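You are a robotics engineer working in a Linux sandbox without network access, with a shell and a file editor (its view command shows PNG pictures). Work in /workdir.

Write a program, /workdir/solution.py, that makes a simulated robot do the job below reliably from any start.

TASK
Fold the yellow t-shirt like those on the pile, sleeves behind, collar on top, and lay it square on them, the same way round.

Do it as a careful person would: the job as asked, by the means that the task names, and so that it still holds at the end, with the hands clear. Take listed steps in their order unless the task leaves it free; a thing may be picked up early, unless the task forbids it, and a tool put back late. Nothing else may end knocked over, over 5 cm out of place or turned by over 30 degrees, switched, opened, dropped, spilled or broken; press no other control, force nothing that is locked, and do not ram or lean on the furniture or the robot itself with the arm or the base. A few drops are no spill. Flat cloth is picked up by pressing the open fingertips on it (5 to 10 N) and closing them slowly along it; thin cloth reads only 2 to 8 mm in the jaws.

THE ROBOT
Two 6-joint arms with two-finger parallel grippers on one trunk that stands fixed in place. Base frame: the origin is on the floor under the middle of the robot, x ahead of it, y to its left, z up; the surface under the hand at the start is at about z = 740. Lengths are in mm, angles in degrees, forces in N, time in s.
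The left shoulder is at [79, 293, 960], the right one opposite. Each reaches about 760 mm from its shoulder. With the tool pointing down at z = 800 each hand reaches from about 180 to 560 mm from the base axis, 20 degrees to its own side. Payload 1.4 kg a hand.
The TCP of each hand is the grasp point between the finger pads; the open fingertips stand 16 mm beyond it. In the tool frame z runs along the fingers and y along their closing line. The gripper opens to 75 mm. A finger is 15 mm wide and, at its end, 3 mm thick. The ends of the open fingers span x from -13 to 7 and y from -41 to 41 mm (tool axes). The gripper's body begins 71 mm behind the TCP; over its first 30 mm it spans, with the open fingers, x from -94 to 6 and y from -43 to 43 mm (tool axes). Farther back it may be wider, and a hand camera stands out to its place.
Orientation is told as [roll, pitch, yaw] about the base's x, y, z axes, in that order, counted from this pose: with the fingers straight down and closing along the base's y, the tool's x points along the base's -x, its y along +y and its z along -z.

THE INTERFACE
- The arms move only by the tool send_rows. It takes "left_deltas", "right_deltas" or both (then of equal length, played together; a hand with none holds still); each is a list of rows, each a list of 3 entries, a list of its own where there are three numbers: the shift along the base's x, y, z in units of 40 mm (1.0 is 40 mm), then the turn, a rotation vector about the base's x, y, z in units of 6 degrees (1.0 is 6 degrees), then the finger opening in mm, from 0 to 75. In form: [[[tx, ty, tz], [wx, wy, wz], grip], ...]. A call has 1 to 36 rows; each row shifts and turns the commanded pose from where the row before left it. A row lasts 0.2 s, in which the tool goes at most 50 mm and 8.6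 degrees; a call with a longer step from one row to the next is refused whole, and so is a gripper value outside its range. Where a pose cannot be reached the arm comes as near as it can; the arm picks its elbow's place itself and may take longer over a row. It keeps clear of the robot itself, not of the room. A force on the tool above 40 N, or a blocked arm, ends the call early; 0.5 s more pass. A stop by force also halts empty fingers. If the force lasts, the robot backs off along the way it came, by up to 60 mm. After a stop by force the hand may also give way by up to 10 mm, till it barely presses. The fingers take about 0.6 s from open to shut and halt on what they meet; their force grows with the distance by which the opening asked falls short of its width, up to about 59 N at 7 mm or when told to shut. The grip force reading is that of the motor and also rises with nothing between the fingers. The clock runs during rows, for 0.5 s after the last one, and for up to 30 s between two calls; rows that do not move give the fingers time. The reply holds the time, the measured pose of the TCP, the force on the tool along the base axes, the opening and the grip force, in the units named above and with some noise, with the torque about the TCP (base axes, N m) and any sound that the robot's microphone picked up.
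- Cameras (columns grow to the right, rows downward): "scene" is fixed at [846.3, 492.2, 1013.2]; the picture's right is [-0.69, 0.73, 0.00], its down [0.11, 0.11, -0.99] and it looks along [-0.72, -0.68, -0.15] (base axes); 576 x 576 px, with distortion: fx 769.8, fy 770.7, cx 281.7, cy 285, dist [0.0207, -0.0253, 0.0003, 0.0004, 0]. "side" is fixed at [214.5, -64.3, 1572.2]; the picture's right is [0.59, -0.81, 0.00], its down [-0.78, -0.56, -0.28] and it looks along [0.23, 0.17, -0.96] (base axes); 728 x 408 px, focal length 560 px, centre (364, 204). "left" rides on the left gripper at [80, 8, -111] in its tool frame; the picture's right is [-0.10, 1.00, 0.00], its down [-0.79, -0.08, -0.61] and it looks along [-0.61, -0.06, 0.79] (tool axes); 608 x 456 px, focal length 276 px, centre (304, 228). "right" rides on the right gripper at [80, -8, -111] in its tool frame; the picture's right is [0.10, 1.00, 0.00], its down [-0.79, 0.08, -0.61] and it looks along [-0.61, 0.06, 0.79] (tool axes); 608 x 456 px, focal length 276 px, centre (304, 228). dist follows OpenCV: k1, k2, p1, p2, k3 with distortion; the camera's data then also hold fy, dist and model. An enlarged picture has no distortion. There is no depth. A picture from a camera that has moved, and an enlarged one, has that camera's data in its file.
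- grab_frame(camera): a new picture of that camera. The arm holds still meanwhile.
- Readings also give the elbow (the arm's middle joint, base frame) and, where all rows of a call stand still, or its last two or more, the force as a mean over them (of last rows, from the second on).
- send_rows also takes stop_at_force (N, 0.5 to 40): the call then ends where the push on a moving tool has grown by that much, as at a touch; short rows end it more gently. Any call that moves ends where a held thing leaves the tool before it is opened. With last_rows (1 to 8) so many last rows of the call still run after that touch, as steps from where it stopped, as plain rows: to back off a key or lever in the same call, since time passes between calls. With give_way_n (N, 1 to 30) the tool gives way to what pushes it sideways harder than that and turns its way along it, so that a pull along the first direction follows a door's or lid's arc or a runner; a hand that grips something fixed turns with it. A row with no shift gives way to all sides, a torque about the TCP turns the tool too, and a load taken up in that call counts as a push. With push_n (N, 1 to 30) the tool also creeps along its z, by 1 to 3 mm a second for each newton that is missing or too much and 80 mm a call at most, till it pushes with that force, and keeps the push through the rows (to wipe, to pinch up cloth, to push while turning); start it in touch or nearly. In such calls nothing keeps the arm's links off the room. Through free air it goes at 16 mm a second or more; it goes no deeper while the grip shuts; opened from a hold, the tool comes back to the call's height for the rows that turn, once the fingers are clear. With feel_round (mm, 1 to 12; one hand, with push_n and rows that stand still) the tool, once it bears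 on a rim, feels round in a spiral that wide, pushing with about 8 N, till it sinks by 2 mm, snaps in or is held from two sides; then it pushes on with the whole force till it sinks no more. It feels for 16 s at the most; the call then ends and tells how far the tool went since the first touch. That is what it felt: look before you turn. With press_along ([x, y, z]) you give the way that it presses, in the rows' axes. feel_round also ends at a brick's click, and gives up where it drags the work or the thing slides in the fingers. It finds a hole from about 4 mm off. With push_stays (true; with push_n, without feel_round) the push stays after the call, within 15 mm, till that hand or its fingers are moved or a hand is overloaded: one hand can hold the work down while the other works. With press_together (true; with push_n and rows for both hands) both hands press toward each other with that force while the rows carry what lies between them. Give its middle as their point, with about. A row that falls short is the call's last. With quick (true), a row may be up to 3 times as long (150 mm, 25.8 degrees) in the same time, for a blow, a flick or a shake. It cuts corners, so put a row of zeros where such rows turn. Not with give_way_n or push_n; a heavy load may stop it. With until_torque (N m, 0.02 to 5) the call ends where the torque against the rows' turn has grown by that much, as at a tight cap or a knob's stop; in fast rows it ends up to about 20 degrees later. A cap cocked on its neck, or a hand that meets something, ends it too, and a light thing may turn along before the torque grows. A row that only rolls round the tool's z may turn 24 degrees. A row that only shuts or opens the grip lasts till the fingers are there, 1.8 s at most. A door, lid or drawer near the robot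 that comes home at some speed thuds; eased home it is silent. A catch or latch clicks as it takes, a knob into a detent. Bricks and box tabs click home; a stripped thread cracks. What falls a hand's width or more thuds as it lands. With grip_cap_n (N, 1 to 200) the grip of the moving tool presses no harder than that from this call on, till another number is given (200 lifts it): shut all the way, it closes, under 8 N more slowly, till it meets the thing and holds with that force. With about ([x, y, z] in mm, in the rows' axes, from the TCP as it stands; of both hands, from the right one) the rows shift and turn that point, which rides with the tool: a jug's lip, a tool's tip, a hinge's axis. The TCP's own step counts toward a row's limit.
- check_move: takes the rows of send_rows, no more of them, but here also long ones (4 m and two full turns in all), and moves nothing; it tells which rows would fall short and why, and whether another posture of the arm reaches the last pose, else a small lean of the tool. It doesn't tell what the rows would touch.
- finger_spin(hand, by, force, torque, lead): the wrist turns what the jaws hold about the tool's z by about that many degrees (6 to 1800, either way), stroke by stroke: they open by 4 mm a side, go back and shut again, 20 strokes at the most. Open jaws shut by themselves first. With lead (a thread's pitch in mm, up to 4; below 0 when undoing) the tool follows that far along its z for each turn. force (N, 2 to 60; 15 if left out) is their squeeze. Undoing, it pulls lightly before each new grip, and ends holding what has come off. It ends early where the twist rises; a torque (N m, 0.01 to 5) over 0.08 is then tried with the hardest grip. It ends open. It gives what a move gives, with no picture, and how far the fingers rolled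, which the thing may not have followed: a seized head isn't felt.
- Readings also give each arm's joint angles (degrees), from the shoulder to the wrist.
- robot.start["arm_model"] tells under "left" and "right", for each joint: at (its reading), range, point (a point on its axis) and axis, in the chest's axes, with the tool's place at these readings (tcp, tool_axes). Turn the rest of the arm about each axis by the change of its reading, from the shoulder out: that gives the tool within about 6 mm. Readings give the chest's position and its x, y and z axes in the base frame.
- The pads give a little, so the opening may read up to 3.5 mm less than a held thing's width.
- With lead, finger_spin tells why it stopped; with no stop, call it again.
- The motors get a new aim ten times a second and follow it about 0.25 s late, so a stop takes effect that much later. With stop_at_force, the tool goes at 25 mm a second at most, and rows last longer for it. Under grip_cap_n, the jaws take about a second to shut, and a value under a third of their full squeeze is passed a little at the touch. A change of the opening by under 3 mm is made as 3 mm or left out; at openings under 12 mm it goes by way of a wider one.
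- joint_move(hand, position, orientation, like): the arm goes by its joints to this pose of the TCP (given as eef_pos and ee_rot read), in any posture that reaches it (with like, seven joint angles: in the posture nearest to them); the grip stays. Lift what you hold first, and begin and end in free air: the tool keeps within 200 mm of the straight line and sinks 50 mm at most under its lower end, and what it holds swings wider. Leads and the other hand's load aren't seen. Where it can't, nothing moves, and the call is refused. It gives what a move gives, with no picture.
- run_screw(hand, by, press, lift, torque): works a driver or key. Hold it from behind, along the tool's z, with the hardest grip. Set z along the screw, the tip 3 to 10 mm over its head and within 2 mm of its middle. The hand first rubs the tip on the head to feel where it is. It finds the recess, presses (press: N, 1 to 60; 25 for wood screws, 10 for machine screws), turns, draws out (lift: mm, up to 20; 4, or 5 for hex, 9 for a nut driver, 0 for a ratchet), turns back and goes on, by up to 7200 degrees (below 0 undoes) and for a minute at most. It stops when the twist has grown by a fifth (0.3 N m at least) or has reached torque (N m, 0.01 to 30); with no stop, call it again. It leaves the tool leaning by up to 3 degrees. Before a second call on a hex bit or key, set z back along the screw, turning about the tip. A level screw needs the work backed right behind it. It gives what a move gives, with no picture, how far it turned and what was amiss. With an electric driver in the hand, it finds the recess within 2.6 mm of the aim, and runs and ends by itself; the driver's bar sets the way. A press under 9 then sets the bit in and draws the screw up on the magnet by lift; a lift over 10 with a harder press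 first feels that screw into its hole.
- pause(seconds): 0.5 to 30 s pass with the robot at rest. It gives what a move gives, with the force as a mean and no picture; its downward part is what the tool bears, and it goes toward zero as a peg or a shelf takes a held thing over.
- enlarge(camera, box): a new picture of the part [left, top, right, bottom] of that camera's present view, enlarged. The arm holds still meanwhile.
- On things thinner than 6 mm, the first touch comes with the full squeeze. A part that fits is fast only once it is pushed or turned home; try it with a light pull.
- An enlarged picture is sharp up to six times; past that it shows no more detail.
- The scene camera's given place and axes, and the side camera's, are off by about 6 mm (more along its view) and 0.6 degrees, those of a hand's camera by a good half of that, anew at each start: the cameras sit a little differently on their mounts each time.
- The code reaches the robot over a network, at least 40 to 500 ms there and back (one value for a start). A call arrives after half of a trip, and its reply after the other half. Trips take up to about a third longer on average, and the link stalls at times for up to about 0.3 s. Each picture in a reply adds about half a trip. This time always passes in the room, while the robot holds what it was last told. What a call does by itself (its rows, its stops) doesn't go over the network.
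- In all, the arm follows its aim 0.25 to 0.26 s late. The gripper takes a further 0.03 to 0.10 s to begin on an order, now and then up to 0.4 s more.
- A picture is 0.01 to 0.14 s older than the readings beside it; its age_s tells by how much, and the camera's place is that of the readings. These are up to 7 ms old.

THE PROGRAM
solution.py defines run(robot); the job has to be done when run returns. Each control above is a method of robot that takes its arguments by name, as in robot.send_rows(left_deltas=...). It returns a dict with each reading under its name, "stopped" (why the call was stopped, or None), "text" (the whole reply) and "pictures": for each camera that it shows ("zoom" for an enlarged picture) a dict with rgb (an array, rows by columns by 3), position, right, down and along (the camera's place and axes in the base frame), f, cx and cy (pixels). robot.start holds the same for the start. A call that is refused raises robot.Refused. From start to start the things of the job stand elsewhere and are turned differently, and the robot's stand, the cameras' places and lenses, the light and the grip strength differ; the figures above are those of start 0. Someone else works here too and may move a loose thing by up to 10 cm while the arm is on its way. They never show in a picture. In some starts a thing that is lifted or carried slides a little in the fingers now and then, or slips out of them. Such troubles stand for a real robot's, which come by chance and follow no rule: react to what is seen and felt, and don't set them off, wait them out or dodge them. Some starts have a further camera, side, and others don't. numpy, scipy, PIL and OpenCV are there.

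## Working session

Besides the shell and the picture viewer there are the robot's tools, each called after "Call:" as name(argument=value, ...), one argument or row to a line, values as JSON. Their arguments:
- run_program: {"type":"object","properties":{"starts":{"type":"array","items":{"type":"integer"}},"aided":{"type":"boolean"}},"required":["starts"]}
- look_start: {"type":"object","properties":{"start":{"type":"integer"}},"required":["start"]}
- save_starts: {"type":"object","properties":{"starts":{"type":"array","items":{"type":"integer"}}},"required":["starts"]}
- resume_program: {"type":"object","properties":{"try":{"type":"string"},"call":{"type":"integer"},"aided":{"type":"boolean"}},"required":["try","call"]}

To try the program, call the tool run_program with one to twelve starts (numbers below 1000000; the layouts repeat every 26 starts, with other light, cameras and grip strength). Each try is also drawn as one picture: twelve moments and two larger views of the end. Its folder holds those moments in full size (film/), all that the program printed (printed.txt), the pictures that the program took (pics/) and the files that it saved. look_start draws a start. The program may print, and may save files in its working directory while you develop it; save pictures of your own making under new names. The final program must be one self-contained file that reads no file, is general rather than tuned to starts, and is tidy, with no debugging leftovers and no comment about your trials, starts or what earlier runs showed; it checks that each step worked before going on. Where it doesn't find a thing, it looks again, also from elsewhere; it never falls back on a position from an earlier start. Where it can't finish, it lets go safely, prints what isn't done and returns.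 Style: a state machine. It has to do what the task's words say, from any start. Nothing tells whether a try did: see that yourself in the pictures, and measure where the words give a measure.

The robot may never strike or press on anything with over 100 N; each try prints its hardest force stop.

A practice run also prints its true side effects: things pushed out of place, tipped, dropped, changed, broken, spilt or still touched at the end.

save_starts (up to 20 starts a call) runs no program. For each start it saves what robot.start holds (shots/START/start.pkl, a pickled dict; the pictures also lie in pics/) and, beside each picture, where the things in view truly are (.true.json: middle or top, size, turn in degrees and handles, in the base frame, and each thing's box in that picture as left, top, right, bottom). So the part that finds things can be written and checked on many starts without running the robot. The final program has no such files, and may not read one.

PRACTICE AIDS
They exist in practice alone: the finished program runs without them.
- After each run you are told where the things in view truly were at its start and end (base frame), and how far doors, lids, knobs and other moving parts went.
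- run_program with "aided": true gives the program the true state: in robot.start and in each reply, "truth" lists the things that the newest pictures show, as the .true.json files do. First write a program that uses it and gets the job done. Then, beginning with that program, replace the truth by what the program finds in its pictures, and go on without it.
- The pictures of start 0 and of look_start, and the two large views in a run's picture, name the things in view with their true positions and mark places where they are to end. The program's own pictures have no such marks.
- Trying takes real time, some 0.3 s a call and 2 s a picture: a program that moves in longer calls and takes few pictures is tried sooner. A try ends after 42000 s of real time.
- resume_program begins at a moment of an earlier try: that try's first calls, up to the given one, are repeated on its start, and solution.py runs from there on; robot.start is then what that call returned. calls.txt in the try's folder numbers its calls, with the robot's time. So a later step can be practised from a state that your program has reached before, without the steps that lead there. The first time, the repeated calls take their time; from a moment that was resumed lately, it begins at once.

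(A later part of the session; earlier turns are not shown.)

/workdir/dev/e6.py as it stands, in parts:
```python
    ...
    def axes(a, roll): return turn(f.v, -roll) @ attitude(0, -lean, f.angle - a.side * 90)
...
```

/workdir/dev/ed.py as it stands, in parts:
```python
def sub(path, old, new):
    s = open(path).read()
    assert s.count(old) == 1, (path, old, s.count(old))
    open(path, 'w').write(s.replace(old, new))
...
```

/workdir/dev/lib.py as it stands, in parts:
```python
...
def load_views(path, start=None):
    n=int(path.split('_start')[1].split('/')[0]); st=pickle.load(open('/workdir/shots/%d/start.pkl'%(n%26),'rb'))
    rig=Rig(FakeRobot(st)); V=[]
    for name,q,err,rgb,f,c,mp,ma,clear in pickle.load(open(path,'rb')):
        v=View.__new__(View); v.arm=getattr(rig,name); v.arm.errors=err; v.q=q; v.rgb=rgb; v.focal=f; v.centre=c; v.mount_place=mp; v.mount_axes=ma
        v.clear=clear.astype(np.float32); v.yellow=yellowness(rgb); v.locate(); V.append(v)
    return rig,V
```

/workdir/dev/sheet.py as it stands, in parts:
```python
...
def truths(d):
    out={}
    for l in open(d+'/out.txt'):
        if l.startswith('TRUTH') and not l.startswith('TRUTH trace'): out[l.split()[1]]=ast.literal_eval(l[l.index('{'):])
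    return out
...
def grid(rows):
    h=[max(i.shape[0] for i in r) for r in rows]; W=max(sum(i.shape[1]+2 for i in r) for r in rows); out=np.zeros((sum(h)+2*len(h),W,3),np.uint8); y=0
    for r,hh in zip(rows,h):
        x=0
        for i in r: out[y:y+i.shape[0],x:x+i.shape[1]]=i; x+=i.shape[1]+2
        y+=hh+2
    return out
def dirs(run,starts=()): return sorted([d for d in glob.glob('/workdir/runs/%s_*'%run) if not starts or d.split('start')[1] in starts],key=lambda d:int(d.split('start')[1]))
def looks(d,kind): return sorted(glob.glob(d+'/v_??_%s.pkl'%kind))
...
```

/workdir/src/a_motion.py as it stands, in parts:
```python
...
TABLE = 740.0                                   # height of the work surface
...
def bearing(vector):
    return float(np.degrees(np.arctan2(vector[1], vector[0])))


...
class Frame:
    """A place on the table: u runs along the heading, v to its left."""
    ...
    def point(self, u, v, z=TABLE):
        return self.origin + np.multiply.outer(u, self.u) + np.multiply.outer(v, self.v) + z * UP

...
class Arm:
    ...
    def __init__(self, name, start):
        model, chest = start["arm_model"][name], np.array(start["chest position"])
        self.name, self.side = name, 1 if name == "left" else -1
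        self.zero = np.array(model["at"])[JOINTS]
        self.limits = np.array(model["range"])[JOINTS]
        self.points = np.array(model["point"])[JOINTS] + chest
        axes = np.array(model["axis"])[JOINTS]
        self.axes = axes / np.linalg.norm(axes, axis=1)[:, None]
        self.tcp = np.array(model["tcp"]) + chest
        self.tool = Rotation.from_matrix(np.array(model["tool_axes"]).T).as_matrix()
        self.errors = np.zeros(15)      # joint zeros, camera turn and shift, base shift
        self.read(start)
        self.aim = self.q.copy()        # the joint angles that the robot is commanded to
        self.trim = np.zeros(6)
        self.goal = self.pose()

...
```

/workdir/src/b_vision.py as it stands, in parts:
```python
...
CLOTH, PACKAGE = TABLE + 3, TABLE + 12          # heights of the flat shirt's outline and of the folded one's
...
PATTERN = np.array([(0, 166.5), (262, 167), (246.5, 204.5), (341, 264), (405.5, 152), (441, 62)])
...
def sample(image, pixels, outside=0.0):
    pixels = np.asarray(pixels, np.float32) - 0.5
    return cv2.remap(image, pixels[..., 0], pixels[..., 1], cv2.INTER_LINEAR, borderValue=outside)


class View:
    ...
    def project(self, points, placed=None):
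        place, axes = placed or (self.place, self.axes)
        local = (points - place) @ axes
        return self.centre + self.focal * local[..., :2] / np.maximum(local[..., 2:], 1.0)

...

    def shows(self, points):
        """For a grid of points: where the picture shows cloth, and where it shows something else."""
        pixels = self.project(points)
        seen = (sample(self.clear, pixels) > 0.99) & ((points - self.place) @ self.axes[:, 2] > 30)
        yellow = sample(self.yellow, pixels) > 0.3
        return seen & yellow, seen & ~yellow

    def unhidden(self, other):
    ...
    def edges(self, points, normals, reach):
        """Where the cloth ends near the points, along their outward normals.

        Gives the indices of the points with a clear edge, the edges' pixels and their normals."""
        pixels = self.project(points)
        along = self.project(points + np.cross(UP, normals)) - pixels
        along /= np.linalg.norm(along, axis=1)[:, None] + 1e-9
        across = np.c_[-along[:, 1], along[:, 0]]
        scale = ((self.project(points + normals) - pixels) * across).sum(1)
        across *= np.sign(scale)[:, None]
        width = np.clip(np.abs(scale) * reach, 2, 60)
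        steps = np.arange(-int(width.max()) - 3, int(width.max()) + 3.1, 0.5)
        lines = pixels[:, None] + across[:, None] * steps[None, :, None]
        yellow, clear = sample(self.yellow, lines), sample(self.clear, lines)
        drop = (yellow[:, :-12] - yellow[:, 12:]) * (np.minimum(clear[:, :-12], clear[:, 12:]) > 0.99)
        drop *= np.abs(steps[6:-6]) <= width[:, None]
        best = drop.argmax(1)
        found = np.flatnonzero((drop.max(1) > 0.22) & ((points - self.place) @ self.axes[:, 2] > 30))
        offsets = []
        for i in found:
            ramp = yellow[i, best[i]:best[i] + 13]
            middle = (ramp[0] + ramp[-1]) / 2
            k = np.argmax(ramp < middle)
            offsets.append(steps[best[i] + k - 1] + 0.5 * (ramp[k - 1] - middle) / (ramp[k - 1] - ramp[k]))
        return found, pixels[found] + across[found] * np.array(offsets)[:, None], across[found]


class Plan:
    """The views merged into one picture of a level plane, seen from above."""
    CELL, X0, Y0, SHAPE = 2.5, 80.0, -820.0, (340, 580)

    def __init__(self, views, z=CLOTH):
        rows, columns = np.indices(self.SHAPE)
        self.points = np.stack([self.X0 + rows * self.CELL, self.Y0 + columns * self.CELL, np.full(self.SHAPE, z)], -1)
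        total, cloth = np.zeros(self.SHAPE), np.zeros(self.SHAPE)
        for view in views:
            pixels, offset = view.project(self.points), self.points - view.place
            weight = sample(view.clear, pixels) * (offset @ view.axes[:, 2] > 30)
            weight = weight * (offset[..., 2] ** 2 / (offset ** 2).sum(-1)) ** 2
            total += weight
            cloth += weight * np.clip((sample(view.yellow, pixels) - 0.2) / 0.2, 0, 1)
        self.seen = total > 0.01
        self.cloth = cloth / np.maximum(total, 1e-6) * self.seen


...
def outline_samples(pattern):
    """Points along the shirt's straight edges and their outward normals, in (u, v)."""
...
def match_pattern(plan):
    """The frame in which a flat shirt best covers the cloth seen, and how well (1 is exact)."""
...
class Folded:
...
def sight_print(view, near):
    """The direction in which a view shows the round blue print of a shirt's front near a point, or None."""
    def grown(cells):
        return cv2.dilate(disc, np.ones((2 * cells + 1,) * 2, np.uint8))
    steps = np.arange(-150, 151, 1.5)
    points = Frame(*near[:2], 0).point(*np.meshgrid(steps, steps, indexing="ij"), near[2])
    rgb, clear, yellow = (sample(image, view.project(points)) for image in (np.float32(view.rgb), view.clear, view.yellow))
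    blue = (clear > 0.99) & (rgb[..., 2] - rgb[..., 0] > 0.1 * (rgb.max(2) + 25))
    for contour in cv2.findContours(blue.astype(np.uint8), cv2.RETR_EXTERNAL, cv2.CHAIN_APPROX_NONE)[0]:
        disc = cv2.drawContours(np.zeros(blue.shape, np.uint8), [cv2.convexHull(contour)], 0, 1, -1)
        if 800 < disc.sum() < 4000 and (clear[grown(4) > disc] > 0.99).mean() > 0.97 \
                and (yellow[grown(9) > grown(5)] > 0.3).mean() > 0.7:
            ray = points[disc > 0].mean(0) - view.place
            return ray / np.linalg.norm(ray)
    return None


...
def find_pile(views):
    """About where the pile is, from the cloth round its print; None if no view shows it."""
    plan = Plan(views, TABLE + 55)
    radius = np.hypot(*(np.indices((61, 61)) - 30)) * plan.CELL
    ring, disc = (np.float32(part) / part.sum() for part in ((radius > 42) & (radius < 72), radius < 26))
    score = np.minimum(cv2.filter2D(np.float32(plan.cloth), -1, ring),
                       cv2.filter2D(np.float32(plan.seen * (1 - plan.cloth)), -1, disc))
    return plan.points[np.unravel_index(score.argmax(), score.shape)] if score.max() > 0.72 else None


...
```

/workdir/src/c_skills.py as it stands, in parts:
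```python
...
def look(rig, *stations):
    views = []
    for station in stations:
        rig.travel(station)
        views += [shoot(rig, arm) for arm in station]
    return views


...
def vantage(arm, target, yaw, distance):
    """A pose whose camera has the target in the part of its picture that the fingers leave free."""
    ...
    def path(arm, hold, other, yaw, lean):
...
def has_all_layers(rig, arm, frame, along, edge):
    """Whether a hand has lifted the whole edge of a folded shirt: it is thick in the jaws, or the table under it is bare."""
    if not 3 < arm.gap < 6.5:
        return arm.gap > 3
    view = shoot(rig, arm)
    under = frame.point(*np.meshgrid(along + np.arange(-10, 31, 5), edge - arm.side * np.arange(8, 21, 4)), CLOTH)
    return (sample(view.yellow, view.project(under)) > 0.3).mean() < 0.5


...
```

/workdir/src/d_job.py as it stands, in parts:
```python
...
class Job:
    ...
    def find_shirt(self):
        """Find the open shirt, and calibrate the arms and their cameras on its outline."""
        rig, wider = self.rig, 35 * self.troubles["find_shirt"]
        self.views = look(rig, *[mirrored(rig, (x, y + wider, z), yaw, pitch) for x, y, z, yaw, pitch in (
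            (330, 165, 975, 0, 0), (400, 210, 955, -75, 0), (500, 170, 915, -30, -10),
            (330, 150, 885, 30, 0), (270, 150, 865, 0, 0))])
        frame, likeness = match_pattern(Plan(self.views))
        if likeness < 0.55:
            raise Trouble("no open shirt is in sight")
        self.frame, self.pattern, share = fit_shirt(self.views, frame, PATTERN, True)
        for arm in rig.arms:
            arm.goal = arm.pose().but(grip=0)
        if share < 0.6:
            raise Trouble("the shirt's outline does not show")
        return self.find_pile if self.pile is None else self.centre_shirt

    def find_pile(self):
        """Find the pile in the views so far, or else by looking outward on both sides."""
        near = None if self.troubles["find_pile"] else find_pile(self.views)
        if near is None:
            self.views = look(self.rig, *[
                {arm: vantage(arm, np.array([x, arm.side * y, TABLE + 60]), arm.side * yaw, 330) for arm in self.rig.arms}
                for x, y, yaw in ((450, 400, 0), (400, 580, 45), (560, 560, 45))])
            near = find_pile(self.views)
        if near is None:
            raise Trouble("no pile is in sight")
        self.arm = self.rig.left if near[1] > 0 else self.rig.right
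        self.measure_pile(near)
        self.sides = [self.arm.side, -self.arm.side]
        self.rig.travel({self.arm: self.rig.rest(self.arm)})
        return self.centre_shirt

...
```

```bash
cd /workdir && cat dev/lib.py dev/hook.py; cat runs/041_start2784/out.txt | cut -c1-400; ls runs/041_start2784/pics
```

```text
import glob,pickle,sys,os
src=''.join(open(f).read() for f in sorted(glob.glob('/workdir/src/[a-y]_*.py')))
exec(compile(src,'src','exec'))
class FakeRobot:
    def __init__(s,st): s.start=st
def truth_frame(t):
    c=np.array(t['own_corners']);h=(c[0]+c[1])/2
    return Frame(h[0],h[1],bearing(np.array(t['neck'])-h))
np.set_printoptions(linewidth=200,formatter={'float':lambda v:'%6.1f'%v})
def load_views(path, start=None):
    n=int(path.split('_start')[1].split('/')[0]); st=pickle.load(open('/workdir/shots/%d/start.pkl'%(n%26),'rb'))
    rig=Rig(FakeRobot(st)); V=[]
    for name,q,err,rgb,f,c,mp,ma,clear in pickle.load(open(path,'rb')):
        v=View.__new__(View); v.arm=getattr(rig,name); v.arm.errors=err; v.q=q; v.rgb=rgb; v.focal=f; v.centre=c; v.mount_place=mp; v.mount_axes=ma
        v.clear=clear.astype(np.float32); v.yellow=yellowness(rgb); v.locate(); V.append(v)
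    return rig,V


# ---- development harness
import os, pickle, time, traceback
START = int(os.path.basename(os.getcwd()).split('start')[1].split('_')[0]) if 'start' in os.path.basename(os.getcwd()) else 0
OUT = open('out.txt', 'w', buffering=1)
np.set_printoptions(linewidth=200, formatter={'float': lambda v: '%.1f' % v})
def say(*a): print(*a, file=OUT)
RESUME = None; STOP = None; TRACE = (); SNAPS = {}
class Halt(BaseException): pass
class Spy:
    def __init__(s, robot): s.r = robot; s.start = robot.start; s.n = 0; s.truth = {}; s.clock = 0; s.note(robot.start); s.state = ''; s.k = 0
    def note(s, r):
        for t in r.get('truth') or []:
            if 'own_corners' in t: s.truth['shirt'] = t
            elif 'folded' in t['name'] and t['centre'][2] > 785: s.truth['pile'] = t
    def tell(s, label):
        t = s.truth.get('shirt')
        if t: say('TRUTH', label, dict(c=np.array(t['own_corners']).round().astype(int).tolist(), neck=t['neck'], top=t['top_z'], centre=t.get('centre'), size=t.get('size'), pile=[s.truth.get('pile', {}).get(k) for k in ('centre', 'yaw')]))
    def snap(s, cam, name):
        try: p = s.grab_frame(camera=cam)['pictures'][cam]['rgb']
        except Exception: return
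        cv2.imwrite('s_%03d_%s.jpg' % (s.n, name), p[..., ::-1])
    def zoom(s, rig, arm, name):
        x, y = s.box; p = s.enlarge(camera=arm.name, box=[x - 90, y - 70, x + 90, y + 70])['pictures']['zoom']['rgb']
        cv2.imwrite('s_%03d_%s.jpg' % (s.n, name), p[::-1, ::-1, ::-1])
    def __getattr__(s, name):
        f = getattr(s.r, name)
        if name == 'Refused': return f
        def call(**k):
            r = f(**k); s.n += 1; s.note(r)
            if name in ('send_rows', 'joint_move', 'pause'):
                s.clock = r['clock']
                say('  #%d %s t=%.1f' % (s.n, name[:5], r['clock']), *['%s %s %s g%.1f F%s' % (h[0], np.array(r[h + '_eef_pos']), np.array(r[h + '_ee_rot']), r[h + '_finger_gap'], np.array(r[h + '_ft_force'])) for h in ('left', 'right') if h + '_deltas' in k or k.get('hand') == h], r['stopped'] or '', [r[x] for x in r if 'reach' in x] or '')
            if name == 'check_move' and 'every row is in reach' not in r['text']: say('  #%d check' % s.n, r['text'][:260].replace('\n', ' '))
            return r
        return call
def freeze(o):
    if isinstance(o, Arm): return ('arm', o.name)
    if isinstance(o, (Frame, Pose, Folded, Patch, View)): return ('obj', type(o).__name__, {k: freeze(v) for k, v in o.__dict__.items() if k != 'yellow'})
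    if isinstance(o, list): return [freeze(x) for x in o]
    return o
def thaw(o, rig):
    if isinstance(o, tuple) and len(o) and isinstance(o[0], str):
        if o[0] == 'arm': return getattr(rig, o[1])
        if o[0] == 'obj':
            c = globals()[o[1]]; x = c.__new__(c); x.__dict__.update({k: thaw(v, rig) for k, v in o[2].items()})
            if o[1] == 'View': x.yellow = yellowness(x.rgb)
            return x
    if isinstance(o, list): return [thaw(x, rig) for x in o]
    return o
def keep(name, V):
    pickle.dump([(v.arm.name, v.q, v.arm.errors, v.rgb, v.focal, v.centre, v.mount_place, v.mount_axes, v.clear.astype(np.uint8)) for v in V], open('v_%s.pkl' % name, 'wb'))
def report(s, f, label):
    if 'pile' not in s.truth: return
    t, p = s.truth['shirt'], s.truth['pile']; L = lambda q: (f.frame.local(np.array(q, float)) - (f.length / 2, 0)).round().astype(int).tolist()
    say('REP', label, 'hem', L(t['own_corners'][:2]), 'slv', L(t['own_corners'][2:]), 'neck', L(t['neck']), 'c', L(t['centre']), 'top', int(t['top_z']), *(('pile', L(p['centre']), '%.0f' % wrap(p['yaw'] + 90 - f.frame.angle)) if label != 'package' else ()))
def overhang(job, views):
    pile = job.pile; patch = Patch(views, pile.frame, (110, 0), job.top[2] + 8, ((-120, 340), (-220, 220)))
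    right, left = np.median(patch.sides(20, pile.length - 45)[:, 1:], 0) * (-1, 1) - pile.width / 2
    return np.array([-np.median(patch.ends(-60, 60)[:, 1]), patch.collar()[0] - pile.length, right, left])
def mark_of(job, views):
    m = find_print(views, np.r_[job.pile.middle()[:2], job.top[2] + 22])
    return None if m is None else np.r_[job.pile.frame.local(m) - job.pile.frame.local(job.top), m[2] - job.top[2]]
def brief(p): return None if p is None else '%s %.1f L %.0f W %.0f neck %.0f like %.1f' % (p.middle()[:2], p.frame.angle, p.length, p.width, p.neck, p.likeness)
def after(name, call):
    f = globals()[name]
    def g(*a, **k):
        r = f(*a, **k); call(r, *a, **k); return r
    globals()[name] = g
def looked(V, rig, *a):
    s = rig.robot; s.V = V; s.k += 1; keep('%02d_%s' % (s.k, s.state), V); s.tell('%02d_%s' % (s.k, s.state))
after('look', looked)
after('fit_shirt', lambda r, *a: say('FIT', r[0].origin[:2], '%.1f share %.2f' % (r[0].angle, r[2])))
after('pinch', lambda r, rig, g: say('PINCH', [(a.name, a.gap) for a in g]))
after('scoop', lambda r, rig, arm, *a: (say('SCOOP', arm.gap, arm.goal.tip)))
_missing = Patch.missing
def missing(p, v): r = _missing(p, v); say('MISSING %.2f' % r); return r
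Patch.missing = missing
_smooth = smooth_out
def smooth_out(rig, arm, outward):
    say('NOTE lag', Frame(0, 0, bearing(outward) + 90).local(arm.pose().tip - arm.goal.tip), '%.1f' % (arm.pose().tip[2] - arm.goal.tip[2])); _smooth(rig, arm, outward)
after('has_all_layers', lambda r, rig, arm, *a: say('LAYERS', r, arm.gap))
after('collar_path', lambda r, arm, strip, length, sideways, lean, roll: arm.side > 0 and say('COLLAR', lean, roll))
_follow = Rig.follow
def follow(rig, paths, **k):
    s = rig.robot
    _follow(rig, paths, **k)
    if s.state in TRACE and s.state != 'lay_on' and any(a.gap > 0.6 and a.goal.grip in (0, 24, 30) for a in paths): s.snap('scene', s.state); s.tell('trace')
Rig.follow = follow
def watched(name):
    f = getattr(Job, name)
    def state(job):
        s = job.rig.robot; s.state = name; say('STATE', name, 'call', s.n, 't %.0f' % s.clock)
        data = dict(state=name, k=s.k, job={k: freeze(v) for k, v in job.__dict__.items() if k not in ('rig', 'views', 'find_shirt')}, views=freeze(job.views) if name == 'fold_side' and len(job.sides) == 1 else [],
                    arms={a.name: {k: freeze(v) for k, v in a.__dict__.items()} for a in job.rig.arms})
        pickle.dump(data, open('st_%03d_%s.pkl' % (s.n, name), 'wb'))
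        if STOP and STOP(job, name): raise Halt()
        try: r = f(job)
        except Exception as e: say('TROUBLE', name, repr(e)); say([t.name for t in traceback.extract_tb(e.__traceback__)][2:]); raise
        if name in ('find_pile', 'check_pile'): say('PILE', brief(job.pile), job.top[2])
        if name in ('check_strip',) or r is not None and r.__name__ == 'draw_in': say('STRIP', brief(job.strip), job.strip.patch.sides(10, 420)[::25, 1:].T.astype(int).tolist())
        if name == 'check_package': say('PACKAGE', brief(job.package))
        if name == 'inspect': say('OVERHANG', overhang(job, s.V)); say('MARK', mark_of(job, s.V)); report(s, job.pile, 'final')
        if name == 'check_package': report(s, job.package, 'package')
        if name == 'find_shirt': say('ERRORS', job.rig.left.errors, job.rig.right.errors)
        return r
    state.__name__ = name; setattr(Job, name, state)
for _n in [k for k, v in vars(Job).items() if callable(v) and k not in ('__init__', 'run', 'second_look', 'measure_pile', 'fold_lines', 'stage') and v.__code__.co_argcount == 1]: watched(_n)
def variant(k): pass
def run(robot):
    spy = Spy(robot); variant(START // 26); job = None
    if RESUME and type(robot).__name__ != 'Dry':
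        import glob
        folder, call = RESUME(robot.start); path = sorted(glob.glob('/workdir/runs/%s/st_%03d_*.pkl' % (folder, call)), key=os.path.getmtime)[0]; data = pickle.load(open(path, 'rb'))
        spy.start = {**pickle.load(open('/workdir/shots/%d/start.pkl' % (START % 26), 'rb')), **robot.start}; spy.n = call; spy.k = data['k']
        job = Job(spy)
        for a in job.rig.arms: a.__dict__.update({k: thaw(v, job.rig) for k, v in data['arms'][a.name].items()}); a.read(robot.start)
        job.__dict__.update({k: thaw(v, job.rig) for k, v in data['job'].items()}); job.views = thaw(data['views'], job.rig)
        job.visits[data['state']] -= 1; job.find_shirt = getattr(job, data['state'])
    try: (job or Job(spy)).run()
    except Halt: pass
    except Exception as e: say(traceback.format_exc()); print('CRASH', repr(e)[:150])
STATE find_shirt call 0 t 0
  #2 send_ t=1.5 l [327.7 166.6 989.4] [0.1 -0.2 -0.2] g0.0 F[-3.6 1.6 -1.5] r [328.7 -165.2 990.0] [0.0 0.1 -1.4] g0.0 F[-0.1 -0.6 -0.6]  
  #6 send_ t=5.1 l [400.9 211.7 970.1] [0.4 -0.2 -74.5] g0.0 F[-4.5 1.0 -0.9] r [399.6 -213.3 970.0] [-0.4 -0.1 74.5] g0.0 F[-3.9 -0.5 -1.9]  
  #10 send_ t=7.8 l [495.6 173.4 930.9] [0.4 -10.4 -30.6] g0.0 F[-5.5 1.4 -1.7] r [495.1 -173.9 931.4] [-0.4 -10.2 30.7] g0.0 F[-5.1 -1.8 -1.4]  
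  #14 send_ t=10.9 l [324.9 149.3 898.1] [0.2 0.6 28.8] g0.0 F[3.0 -1.4 -0.2] r [326.4 -149.1 900.0] [-0.3 0.3 -28.8] g0.0 F[3.5 0.4 -0.7]  
  #18 send_ t=13.1 l [266.8 151.7 879.6] [-0.2 -0.2 0.3] g0.0 F[3.4 -1.1 -0.4] r [267.2 -150.8 880.4] [-0.2 0.1 -0.3] g0.0 F[3.3 1.8 1.2]  
TRUTH 01_find_shirt {'c': [[315, -81, 742], [232, 242, 742], [546, 412, 743], [672, -77, 743]], 'neck': [694.0, 189.0, 742.0], 'top': 748.0, 'centre': [498.0, 139.0, 742.0], 'size': None, 'pile': [[540.0, -360.0, 792.0], -93.0]}
FIT [267.1 84.0] 15.6 share 1.00
ERRORS [-1.7 0.6 0.7 2.2 -0.9 1.2 0.2 -0.8 -0.1 -1.6 1.6 -0.5 4.4 -2.2 -1.5] [1.2 0.8 0.9 -1.8 0.7 -3.3 -0.0 0.2 -0.1 -2.5 -0.5 -2.2 -4.5 2.1 4.5]
STATE find_pile call 20 t 13
  #22 send_ t=17.2 l [408.9 395.1 1004.0] [3.1 -8.2 -2.1] g0.0 F[-3.3 -1.7 -1.4] r [397.6 -397.0 1001.2] [-0.4 -4.9 -5.4] g0.0 F[-3.8 1.0 -1.0]  
  #26 send_ t=19.9 l [356.0 538.1 991.7] [0.2 -12.5 41.8] g0.0 F[1.5 1.2 0.9] r [349.5 -537.9 995.8] [1.9 -10.0 -49.1] g0.0 F[0.8 -0.9 1.3]  
  #30 send_ t=21.7 l [483.8 504.6 990.0] [-5.7 -22.8 42.8] g0.0 F[-5.0 -3.2 -2.1] r [473.0 -509.6 981.6] [7.6 -18.0 -49.9] g0.0 F[-5.5 2.8 -2.2]  
TRUTH 02_find_pile {'c': [[315, -81, 742], [232, 242, 742], [546, 412, 743], [672, -77, 743]], 'neck': [694.0, 189.0, 742.0], 'top': 748.0, 'centre': [498.0, 139.0, 742.0], 'size': None, 'pile': [[540.0, -360.0, 792.0], -93.0]}
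TROUBLE find_pile Trouble('no pile is in sight')
[]
  #33 send_ t=24.1 l [489.2 505.5 992.9] [-6.4 -23.7 43.8] g30.0 F[-5.8 -2.0 -2.4]  
  #34 send_ t=26.1 r [475.8 -509.7 981.8] [8.1 -18.4 -50.6] g30.0 F[-5.1 2.7 -0.4]  
  #35 joint t=27.4 l [350.4 242.9 966.9] [-0.2 -4.1 -1.3] g30.0 F[2.8 -0.8 0.8]  
  #36 joint t=28.6 r [345.8 -250.6 964.7] [1.4 -0.4 -6.1] g30.0 F[2.3 -0.2 0.8]  
STATE find_pile call 36 t 29
  #38 send_ t=30.4 l [409.8 395.6 1001.5] [3.0 -8.0 -2.2] g0.0 F[-4.9 -0.8 -1.4] r [397.5 -400.6 999.8] [-0.3 -4.7 -5.8] g0.0 F[-4.2 1.4 -2.4]  
  #42 send_ t=33.1 l [359.9 538.0 995.8] [0.1 -13.1 41.8] g0.0 F[-0.3 -0.3 -0.2] r [348.1 -540.3 991.7] [1.6 -9.6 -49.2] g0.0 F[3.3 -3.4 2.0]  
  #46 send_ t=34.9 l [489.3 502.3 989.3] [-5.9 -22.9 42.9] g0.0 F[-4.7 -2.3 -2.4] r [475.0 -510.9 981.5] [7.7 -18.2 -49.9] g0.0 F[-4.8 3.0 -2.3]  
TRUTH 03_find_pile {'c': [[315, -81, 742], [232, 242, 742], [546, 412, 743], [672, -77, 743]], 'neck': [694.0, 189.0, 742.0], 'top': 748.0, 'centre': [498.0, 139.0, 742.0], 'size': None, 'pile': [[540.0, -360.0, 792.0], -93.0]}
TROUBLE find_pile Trouble('no pile is in sight')
[]
  #49 send_ t=37.5 l [492.1 501.9 991.1] [-6.5 -23.3 43.7] g30.0 F[-5.7 -2.3 -2.4]  
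  #50 send_ t=39.5 r [478.8 -510.9 982.5] [8.2 -18.7 -50.7] g30.0 F[-4.0 2.9 -1.0]  
  #51 joint t=40.8 l [350.0 243.3 966.9] [-0.3 -4.2 -1.3] g30.0 F[2.4 0.7 1.2]  
  #52 joint t=42.0 r [345.5 -251.7 964.7] [1.5 -0.3 -6.2] g30.0 F[1.7 0.4 1.3]  
STATE find_pile call 52 t 42
  #54 send_ t=43.9 l [408.2 391.7 1004.2] [3.0 -8.1 -2.0] g0.0 F[-4.1 -1.1 -2.5] r [396.7 -397.8 998.7] [-0.3 -4.9 -5.7] g0.0 F[-4.5 0.9 -1.7]  
  #58 send_ t=46.5 l [361.1 539.2 998.7] [0.1 -13.7 41.8] g0.0 F[0.2 0.8 1.7] r [348.4 -535.5 992.9] [1.7 -9.4 -49.2] g0.0 F[1.1 -0.5 1.4]  
  #62 send_ t=48.3 l [487.5 502.5 985.2] [-5.8 -22.8 42.7] g0.0 F[-4.5 -2.7 -2.2] r [477.1 -511.1 980.5] [7.7 -18.2 -49.7] g0.0 F[-4.3 3.3 -3.4]  
TRUTH 04_find_pile {'c': [[315, -81, 742], [232, 242, 742], [546, 412, 743], [672, -77, 743]], 'neck': [694.0, 189.0, 742.0], 'top': 748.0, 'centre': [498.0, 139.0, 742.0], 'size': None, 'pile': [[540.0, -360.0, 792.0], -93.0]}
TROUBLE find_pile Trouble('no pile is in sight')
[]
  #65 send_ t=50.8 l [492.5 503.4 987.8] [-6.4 -23.7 43.5] g30.0 F[-3.8 -2.6 -2.1]  
  #66 send_ t=52.8 r [481.5 -511.7 982.7] [8.3 -18.9 -50.6] g30.0 F[-5.7 3.5 -2.9]  
  #67 joint t=54.0 l [350.6 242.7 967.1] [-0.3 -4.4 -1.4] g30.0 F[1.0 -1.0 0.6]  
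  #68 joint t=55.3 r [346.2 -251.3 964.2] [1.5 0.0 -6.1] g30.0 F[1.4 0.8 0.6]  
000_left.json
000_left.png
000_right.json
000_right.png
000_scene.json
000_scene.png
000_side.json
000_side.png
003_left.json
003_left.png
004_right.json
004_right.png
008_left.json
008_left.png
009_right.json
009_right.png
012_left.json
012_left.png
013_right.json
013_right.png
017_left.json
017_left.png
018_right.json
018_right.png
021_left.json
021_left.png
022_right.json
022_right.png
026_left.json
026_left.png
027_right.json
027_right.png
030_left.json
030_left.png
031_right.json
031_right.png
034_left.json
034_left.png
035_right.json
035_right.png
044_left.json
044_left.png
045_right.json
045_right.png
048_left.json
048_left.png
049_right.json
049_right.png
052_left.json
052_left.png
053_right.json
053_right.png
062_left.json
062_left.png
063_right.json
063_right.png
066_left.json
066_left.png
067_right.json
067_right.png
070_left.json
070_left.png
071_right.json
071_right.png
```

```bash
cd /workdir && cat > dev/t12.py <<'E'
import sys; sys.path.insert(0,'/workdir/dev')
from sheet import *
rig,V=load_views('/workdir/runs/041_start2784/v_02_find_pile.pkl')
R=[v for v in V if v.arm.name=='right']
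plan=Plan(V,TABLE+55)
row=[cv2.resize(np.ascontiguousarray(v.rgb[...,::-1]),None,fx=.7,fy=.7) for v in R]
row2=[cv2.resize(cv2.cvtColor(np.clip(v.yellow*300,0,255).astype(np.uint8),cv2.COLOR_GRAY2BGR),None,fx=.7,fy=.7) for v in R[:2]]+[cv2.cvtColor((plan.cloth*200+plan.seen*50).astype(np.uint8),cv2.COLOR_GRAY2BGR)[:,:420]]
cv2.imwrite('/workdir/dev/v.jpg',grid([row,row2]))
E
python3 dev/t12.py
```

```text
(no output)
```

View /workdir/dev/v.jpg

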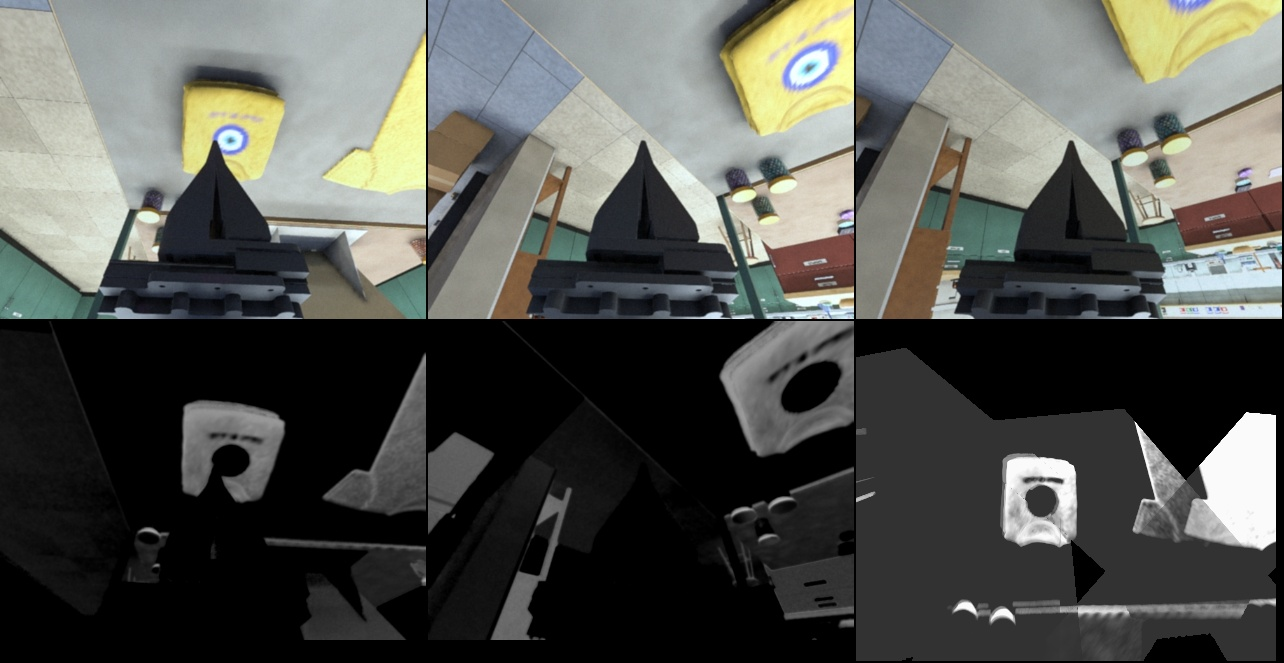

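```bash
cd /workdir && cat > dev/t13.py <<'E'
import sys; sys.path.insert(0,'/workdir/dev')
from sheet import *
for d in dirs('040')+dirs('041'):
    p=looks(d,'find_shirt')[0]; rig,V=load_views(p); t=truths(d)['01_find_shirt']
    c=np.array(t['c'],float); h=(c[0]+c[1])/2; f=Frame(h[0],h[1],bearing(np.array(t['neck'])-h))
    P=f.point(*np.meshgrid(np.arange(20,390,4.),np.arange(-140,141,4.)),CLOTH)
    pts,nrm=outline_samples(PATTERN); Q=f.point(*(pts[None]+nrm[None]*np.array([18,24,30.])[:,None,None]).transpose(2,0,1),CLOTH)
    s=d[-4:]+' '
    for name in('left','right'):
        a=[];b=[];col=[];tc=[];meds=[]
        for v in V:
            if v.arm.name!=name: continue
            px=v.project(P); ok=sample(v.clear,px)>.99; a+=list(sample(v.yellow,px)[ok]); col+=list(sample(v.rgb,px)[ok]); meds.append(np.median(sample(v.yellow,px)[ok]) if ok.sum()>50 else np.nan)
            px=v.project(Q); ok=sample(v.clear,px)>.99; b+=list(sample(v.yellow,px)[ok]); tc+=list(sample(v.rgb,px)[ok])
        s+='| %.2f %.2f %.2f (%.2f-%.2f) tab %5.2f %5.2f %s %s '%(*np.percentile(a,[2,50,98]),np.nanmin(meds),np.nanmax(meds),*np.percentile(b,[50,85]),np.median(col,0).astype(int),np.median(tc,0).astype(int))
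    print(s)
E
python3 dev/t13.py; ls shots | wc -l
```

```text
2758 | 0.44 0.48 0.50 (0.48-0.48) tab -0.01  0.36 [221 201 102] [148 153 142] | 0.39 0.48 0.51 (0.45-0.49) tab  0.07  0.12 [223 195 104] [151 146 138] 
2761 | 0.47 0.54 0.56 (0.54-0.55) tab  0.10  0.12 [241 204  97] [164 156 142] | 0.41 0.51 0.55 (0.48-0.53) tab  0.12  0.29 [254 225 112] [181 172 149] 
2762 | 0.41 0.50 0.53 (0.48-0.50) tab  0.07  0.09 [251 218 113] [174 166 155] | 0.37 0.46 0.52 (0.45-0.49) tab  0.09  0.37 [241 213 117] [175 167 147] 
2765 | 0.49 0.54 0.57 (0.54-0.55) tab  0.13  0.15 [244 199  97] [164 151 140] | 0.16 0.53 0.56 (0.51-0.54) tab  0.16  0.45 [229 188  95] [158 143 126] 
2767 | 0.48 0.52 0.55 (0.51-0.52) tab  0.07  0.16 [241 206 103] [164 158 149] | 0.39 0.47 0.51 (0.45-0.48) tab  0.06  0.09 [244 216 118] [165 160 156] 
2772 | 0.48 0.53 0.55 (0.51-0.53) tab  0.09  0.13 [223 188  92] [152 145 135] | 0.22 0.50 0.53 (0.47-0.51) tab  0.10  0.14 [204 172  90] [137 129 119] 
2773 | 0.39 0.49 0.52 (0.48-0.50) tab  0.05  0.07 [247 220 115] [179 173 164] | 0.24 0.35 0.45 (0.32-0.37) tab  0.02  0.04 [255 255 157] [204 203 195] 
2774 | 0.45 0.51 0.52 (0.50-0.51) tab  0.05  0.05 [216 189  94] [144 142 136] | 0.36 0.48 0.53 (0.43-0.50) tab  0.09  0.12 [249 216 117] [170 161 151] 
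2775 | 0.46 0.51 0.53 (0.50-0.52) tab  0.07  0.47 [240 198 103] [161 150 133] | 0.50 0.55 0.57 (0.54-0.55) tab  0.13  0.15 [223 182  87] [150 138 124] 
2777 | 0.06 0.44 0.49 (0.39-0.46) tab  0.05  0.07 [211 188 108] [144 140 135] | 0.42 0.50 0.52 (0.49-0.50) tab  0.04  0.07 [216 193  97] [143 143 135] 
2778 | 0.03 0.48 0.51 (0.47-0.49) tab  0.03  0.47 [218 195 101] [158 158 141] | 0.47 0.52 0.54 (0.51-0.52) tab  0.09  0.37 [236 202 101] [162 156 137] 
2781 | 0.41 0.49 0.52 (0.49-0.50) tab  0.05  0.06 [236 207 107] [165 160 154] | 0.34 0.44 0.51 (0.42-0.47) tab  0.06  0.37 [254 223 129] [189 177 158] 
2782 | 0.44 0.54 0.57 (0.51-0.55) tab  0.16  0.31 [250 209 101] [171 158 137] | 0.43 0.53 0.57 (0.50-0.55) tab  0.18  0.51 [253 219 105] [190 177 128] 
2784 | 0.42 0.50 0.53 (0.49-0.50) tab  0.09  0.34 [232 204 105] [169 160 142] | 0.23 0.35 0.44 (0.31-0.38) tab -0.03  0.15 [246 245 151] [177 184 178] 
2786 | 0.36 0.44 0.49 (0.42-0.45) tab  0.01  0.35 [210 196 109] [152 152 141] | 0.37 0.45 0.50 (0.44-0.47) tab  0.04  0.05 [221 198 110] [155 150 146] 
2787 | 0.51 0.54 0.57 (0.53-0.55) tab  0.12  0.14 [213 183  84] [144 140 123] | 0.48 0.52 0.55 (0.51-0.53) tab  0.13  0.16 [218 189  90] [148 143 126] 
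2790 | 0.45 0.53 0.56 (0.50-0.54) tab  0.14  0.22 [253 217 104] [178 167 147] | 0.44 0.50 0.54 (0.49-0.52) tab  0.10  0.15 [215 188  94] [147 141 130] 
2794 | 0.43 0.53 0.56 (0.50-0.54) tab  0.14  0.34 [205 174  83] [141 133 113] | 0.49 0.53 0.56 (0.52-0.55) tab  0.11  0.22 [189 159  75] [130 125 112] 
2797 | 0.46 0.51 0.54 (0.50-0.52) tab  0.08  0.27 [245 212 107] [165 160 147] | 0.45 0.51 0.53 (0.50-0.52) tab  0.08  0.37 [243 209 107] [168 162 147] 
2799 | 0.51 0.55 0.58 (0.53-0.56) tab  0.13  0.18 [238 200  94] [160 153 138] | 0.45 0.52 0.55 (0.49-0.53) tab  0.14  0.28 [240 204 103] [164 155 137] 
2801 | 0.36 0.44 0.48 (0.43-0.46) tab -0.02  0.38 [236 224 121] [171 179 154] | 0.39 0.49 0.53 (0.48-0.50) tab  0.08  0.09 [236 208 108] [163 157 146] 
2806 | 0.47 0.53 0.55 (0.53-0.53) tab  0.09  0.11 [239 202  99] [164 155 146] | 0.21 0.47 0.51 (0.44-0.48) tab  0.06  0.08 [235 208 113] [158 155 147] 
2807 | 0.36 0.48 0.53 (0.44-0.51) tab  0.09  0.11 [252 228 119] [177 170 157] | 0.36 0.45 0.51 (0.44-0.45) tab  0.08  0.39 [254 236 128] [193 190 158] 
2820 | 0.45 0.52 0.54 (0.49-0.52) tab  0.10  0.14 [215 184  91] [141 136 124] | 0.50 0.54 0.56 (0.53-0.55) tab  0.13  0.31 [221 186  88] [144 137 120] 
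34
```

```bash
cd /workdir && cp -r src dev/src_old8 && cat dev/ed.py && cat > /tmp/e.py <<'E'
import sys; sys.path.insert(0,'/workdir/dev')
from ed import *
sub(A,'''        self.errors = np.zeros(15)      # joint zeros, camera turn and shift, base shift
''','''        self.errors = np.zeros(15)      # joint zeros, camera turn and shift, base shift
        self.tones = 0.1, 0.5           # how yellow the bare table and the cloth are to its camera
''')
sub(B,'''    def shows(self, points):
        """For a grid of points: where the picture shows cloth, and where it shows something else."""
        pixels = self.project(points)
        seen = (sample(self.clear, pixels) > 0.99) & ((points - self.place) @ self.axes[:, 2] > 30)
        yellow = sample(self.yellow, pixels) > 0.3
        return seen & yellow, seen & ~yellow
''','''    def cloth(self, pixels):
        """How much a grid of pixels looks like cloth: 0 is the bare table and 1 the shirt."""
        bare, cloth = self.arm.tones
        return (sample(self.yellow, pixels) - bare) / (cloth - bare)

    def sees(self, points):
        return (sample(self.clear, self.project(points)) > 0.99) & ((points - self.place) @ self.axes[:, 2] > 30)

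    def shows(self, points):
        """For a grid of points: where the picture shows cloth, and where it shows something else."""
        seen, cloth = self.sees(points), self.cloth(self.project(points)) > 0.5
        return seen & cloth, seen & ~cloth
''')
sub(B,'''        yellow, clear = sample(self.yellow, lines), sample(self.clear, lines)
        drop = (yellow[:, :-12] - yellow[:, 12:])''','''        cloth, clear = self.cloth(lines), sample(self.clear, lines)
        drop = (cloth[:, :-12] - cloth[:, 12:])''')
sub(B,'drop.max(1) > 0.22','drop.max(1) > 0.5')
sub(B,'ramp = yellow[i,','ramp = cloth[i,')
sub(B,'''class Plan:''','''def balance(views):
    """Find how yellow the bare table and the cloth are to each camera, from its views of the work area."""
    points = Frame(0, 0, 0).point(*np.meshgrid(np.arange(200, 720, 5), np.arange(-500, 501, 5)), CLOTH)
    for arm in {view.arm for view in views}:
        tones = np.concatenate([sample(view.yellow, view.project(points))[view.sees(points)]
                                for view in views if view.arm is arm])
        split = np.percentile(tones, (5, 95)).mean()
        bare = np.median(tones[tones <= split])
        arm.tones = bare, max(np.median(tones[tones >= split]), bare + 0.15)


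class Plan:''')
sub(B,'np.clip((sample(view.yellow, pixels) - 0.2) / 0.2, 0, 1)','np.clip(2.5 * view.cloth(pixels) - 0.75, 0, 1)')
sub(B,'''    rgb, clear, yellow = (sample(image, view.project(points)) for image in (np.float32(view.rgb), view.clear, view.yellow))
    blue = (clear > 0.99) & (rgb''','''    rgb, seen, cloth = sample(np.float32(view.rgb), view.project(points)), view.sees(points), view.cloth(view.project(points))
    blue = seen & (rgb''')
sub(B,'''        if 800 < disc.sum() < 4000 and (clear[grown(4) > disc] > 0.99).mean() > 0.97 \\
                and (yellow[grown(9) > grown(5)] > 0.3).mean() > 0.7:''','''        if 800 < disc.sum() < 4000 and seen[grown(4) > disc].mean() > 0.97 and (cloth[grown(9) > grown(5)] > 0.5).mean() > 0.7:''')
sub(C,'(sample(view.yellow, view.project(under)) > 0.3).mean() < 0.5','(view.cloth(view.project(under)) > 0.5).mean() < 0.5')
sub(D,'''        frame, likeness = match_pattern(Plan(self.views))
''','''        balance(self.views)
        frame, likeness = match_pattern(Plan(self.views))
''')
E
python3 /tmp/e.py
cat >> dev/lib.py <<'E'
_load_views=load_views
def load_views(path, start=None):
    rig,V=_load_views(path)
    if 'balance' in globals():
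        r0,V0=_load_views(sorted(glob.glob(os.path.dirname(path)+'/v_01_*.pkl'))[0]); balance(V0)
        rig.left.tones,rig.right.tones=r0.left.tones,r0.right.tones
    return rig,V
E
cat > dev/t14.py <<'E'
import sys; sys.path.insert(0,'/workdir/dev')
from sheet import *
def score_pile(views):
    plan = Plan(views, TABLE + 55)
    radius = np.hypot(*(np.indices((61, 61)) - 30)) * plan.CELL
    ring, disc = (np.float32(part) / part.sum() for part in ((radius > 42) & (radius < 72), radius < 26))
    return plan,np.minimum(cv2.filter2D(np.float32(plan.cloth), -1, ring), cv2.filter2D(np.float32(plan.seen * (1 - plan.cloth)), -1, disc))
for d in dirs('040')+dirs('041'):
    p=looks(d,'find_shirt')[0]; rig,V=load_views(p); t=truths(d)['01_find_shirt']
    s=d[-4:]+' %.2f %.2f | %.2f %.2f '%(*rig.left.tones,*rig.right.tones)+' like %.2f '%match_pattern(Plan(V))[1]
    pile=[x for x in truths(d).values() if x['pile'][0]][0]['pile'][0]; s+=str(pile)
    for W in [V]+[w for w in [load_views(q)[1] for q in looks(d,'find_pile')[:1]] if len(w)==6]:
        plan,sc=score_pile(W); near=np.linalg.norm(plan.points[...,:2]-pile[:2],axis=-1)<90
        s+=' | true %.2f false %.2f'%(sc[near].max(),sc[~near].max())
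    print(s)
E
python3 dev/t14.py
```

```text
def sub(path, old, new):
    s = open(path).read()
    assert s.count(old) == 1, (path, old, s.count(old))
    open(path, 'w').write(s.replace(old, new))
A, B, C, D, H = ('/workdir/' + p for p in ('src/a_motion.py', 'src/b_vision.py', 'src/c_skills.py', 'src/d_job.py', 'dev/hook.py'))
2758 -0.01 0.48 | 0.05 0.47  like 0.90 [540.0, -360.0, 792.0] | true 0.94 false 0.58
2761 0.10 0.54 | 0.11 0.50  like 0.89 [368.0, -347.0, 792.0] | true 0.95 false 0.56
2762 0.07 0.49 | 0.08 0.47  like 0.81 [318.0, -292.0, 792.0] | true 0.95 false 0.55
2765 0.13 0.54 | 0.15 0.53  like 0.82 [415.0, -348.0, 792.0] | true 0.94 false 0.54
2767 0.08 0.51 | 0.06 0.47  like 0.90 [384.0, -370.0, 792.0] | true 0.93 false 0.63
2772 0.10 0.53 | 0.10 0.50  like 0.83 [421.0, -392.0, 792.0] | true 0.94 false 0.57
2773 0.05 0.48 | 0.02 0.36  like 0.88 [433.0, -355.0, 792.0] | true 0.97 false 0.58
2774 0.05 0.50 | 0.08 0.47  like 0.93 [435.0, -304.0, 792.0] | true 0.95 false 0.66
2775 0.07 0.50 | 0.13 0.55  like 0.80 [491.0, -580.0, 792.0] | true 0.93 false 0.58
2777 0.04 0.44 | 0.04 0.49  like 0.81 [405.0, -557.0, 792.0] | true 0.69 false 0.65 | true 0.94 false 0.82
2778 0.03 0.49 | 0.09 0.51  like 0.77 [481.0, -470.0, 792.0] | true 0.91 false 0.59
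2781 0.05 0.48 | 0.05 0.44  like 0.84 [492.0, -352.0, 792.0] | true 0.95 false 0.60
2782 0.15 0.53 | 0.16 0.52  like 0.82 [456.0, -315.0, 792.0] | true 0.95 false 0.68
2784 0.08 0.49 | -0.03 0.34  like 0.89 [540.0, -360.0, 792.0] | true 0.95 false 0.58 | true 0.97 false 0.76
2786 0.00 0.43 | 0.04 0.45  like 0.88 [444.0, -409.0, 792.0] | true 0.95 false 0.57
2787 0.12 0.54 | 0.13 0.52  like 0.92 [368.0, -347.0, 792.0] | true 0.94 false 0.57
2790 0.13 0.53 | 0.10 0.50  like 0.88 [367.0, -401.0, 792.0] | true 0.93 false 0.56
2794 0.14 0.53 | 0.12 0.53  like 0.81 [357.0, -497.0, 792.0] | true 0.88 false 0.72
2797 0.07 0.50 | 0.07 0.51  like 0.88 [388.0, -470.0, 792.0] | true 0.93 false 0.57
2799 0.13 0.54 | 0.13 0.51  like 0.90 [433.0, -355.0, 792.0] | true 0.93 false 0.57
2801 -0.02 0.43 | 0.08 0.49  like 0.78 [491.0, -580.0, 792.0] | true 0.93 false 0.57
2806 0.09 0.52 | 0.06 0.47  like 0.88 [475.0, -348.0, 792.0] | true 0.95 false 0.57
2807 0.09 0.47 | 0.06 0.44  like 0.86 [492.0, -352.0, 792.0] | true 0.96 false 0.60
2820 0.10 0.51 | 0.13 0.54  like 0.85 [357.0, -497.0, 792.0] | true 0.87 false 0.71
```

```bash
cd /workdir && cat > /tmp/e.py <<'E'
import sys; sys.path.insert(0,'/workdir/dev')
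from ed import *
sub(B,'score.max() > 0.72','score.max() > 0.78')
sub(D,'''        near = None if self.troubles["find_pile"] else find_pile(self.views)
        if near is None:
            self.views = look(self.rig, *[
                {arm: vantage(arm, np.array([x, arm.side * y, TABLE + 60]), arm.side * yaw, 330) for arm in self.rig.arms}
                for x, y, yaw in ((450, 400, 0), (400, 580, 45), (560, 560, 45))])
''','''        again = self.troubles["find_pile"]
        near = None if again else find_pile(self.views)
        if near is None:
            self.views = look(self.rig, *[
                {arm: vantage(arm, np.array([x, arm.side * y, TABLE + 60]), arm.side * (yaw - 30 * again), 330)
                 for arm in self.rig.arms} for x, y, yaw in ((450, 400, 0), (400, 580, 45), (560, 560, 45))])
''')
E
python3 /tmp/e.py; du -sh shots runs; df -h /workdir | tail -1
```

```text
171M	shots
2.8G	runs
/dev/vda        252G  4.8G   77G   6% /
```

Call:
save_starts(
  starts=[5000,5001,5002,5003,5004,5005,5006,5007,5008,5009,5010,5011,5012,5013,5014,5015,5016,5017,5018,5019],
)

```text
shots/5000: start.pkl, pics/000_scene.true.json, pics/000_right.true.json, pics/000_left.true.json, pics/000_side.true.json
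shots/5001: start.pkl, pics/000_scene.true.json, pics/000_right.true.json, pics/000_left.true.json, pics/000_side.true.json
shots/5002: start.pkl, pics/000_scene.true.json, pics/000_right.true.json, pics/000_left.true.json, pics/000_side.true.json
shots/5003: start.pkl, pics/000_scene.true.json, pics/000_right.true.json, pics/000_left.true.json, pics/000_side.true.json
shots/5004: start.pkl, pics/000_scene.true.json, pics/000_right.true.json, pics/000_left.true.json, pics/000_side.true.json
shots/5005: start.pkl, pics/000_scene.true.json, pics/000_right.true.json, pics/000_left.true.json, pics/000_side.true.json
shots/5006: start.pkl, pics/000_scene.true.json, pics/000_right.true.json, pics/000_left.true.json, pics/000_side.true.json
shots/5007: start.pkl, pics/000_scene.true.json, pics/000_right.true.json, pics/000_left.true.json, pics/000_side.true.json
shots/5008: start.pkl, pics/000_scene.true.json, pics/000_right.true.json, pics/000_left.true.json, pics/000_side.true.json
shots/5009: start.pkl, pics/000_scene.true.json, pics/000_right.true.json, pics/000_left.true.json, pics/000_side.true.json
shots/5010: start.pkl, pics/000_scene.true.json, pics/000_right.true.json, pics/000_left.true.json, pics/000_side.true.json
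shots/5011: start.pkl, pics/000_scene.true.json, pics/000_right.true.json, pics/000_left.true.json, pics/000_side.true.json
shots/5012: start.pkl, pics/000_scene.true.json, pics/000_right.true.json, pics/000_left.true.json, pics/000_side.true.json
shots/5013: start.pkl, pics/000_scene.true.json, pics/000_right.true.json, pics/000_left.true.json, pics/000_side.true.json
shots/5014: start.pkl, pics/000_scene.true.json, pics/000_right.true.json, pics/000_left.true.json, pics/000_side.true.json
shots/5015: start.pkl, pics/000_scene.true.json, pics/000_right.true.json, pics/000_left.true.json, pics/000_side.true.json
shots/5016: start.pkl, pics/000_scene.true.json, pics/000_right.true.json, pics/000_left.true.json, pics/000_side.true.json
shots/5017: start.pkl, pics/000_scene.true.json, pics/000_right.true.json, pics/000_left.true.json, pics/000_side.true.json
shots/5018: start.pkl, pics/000_scene.true.json, pics/000_right.true.json, pics/000_left.true.json, pics/000_side.true.json
shots/5019: start.pkl, pics/000_scene.true.json, pics/000_right.true.json, pics/000_left.true.json, pics/000_side.true.json
```

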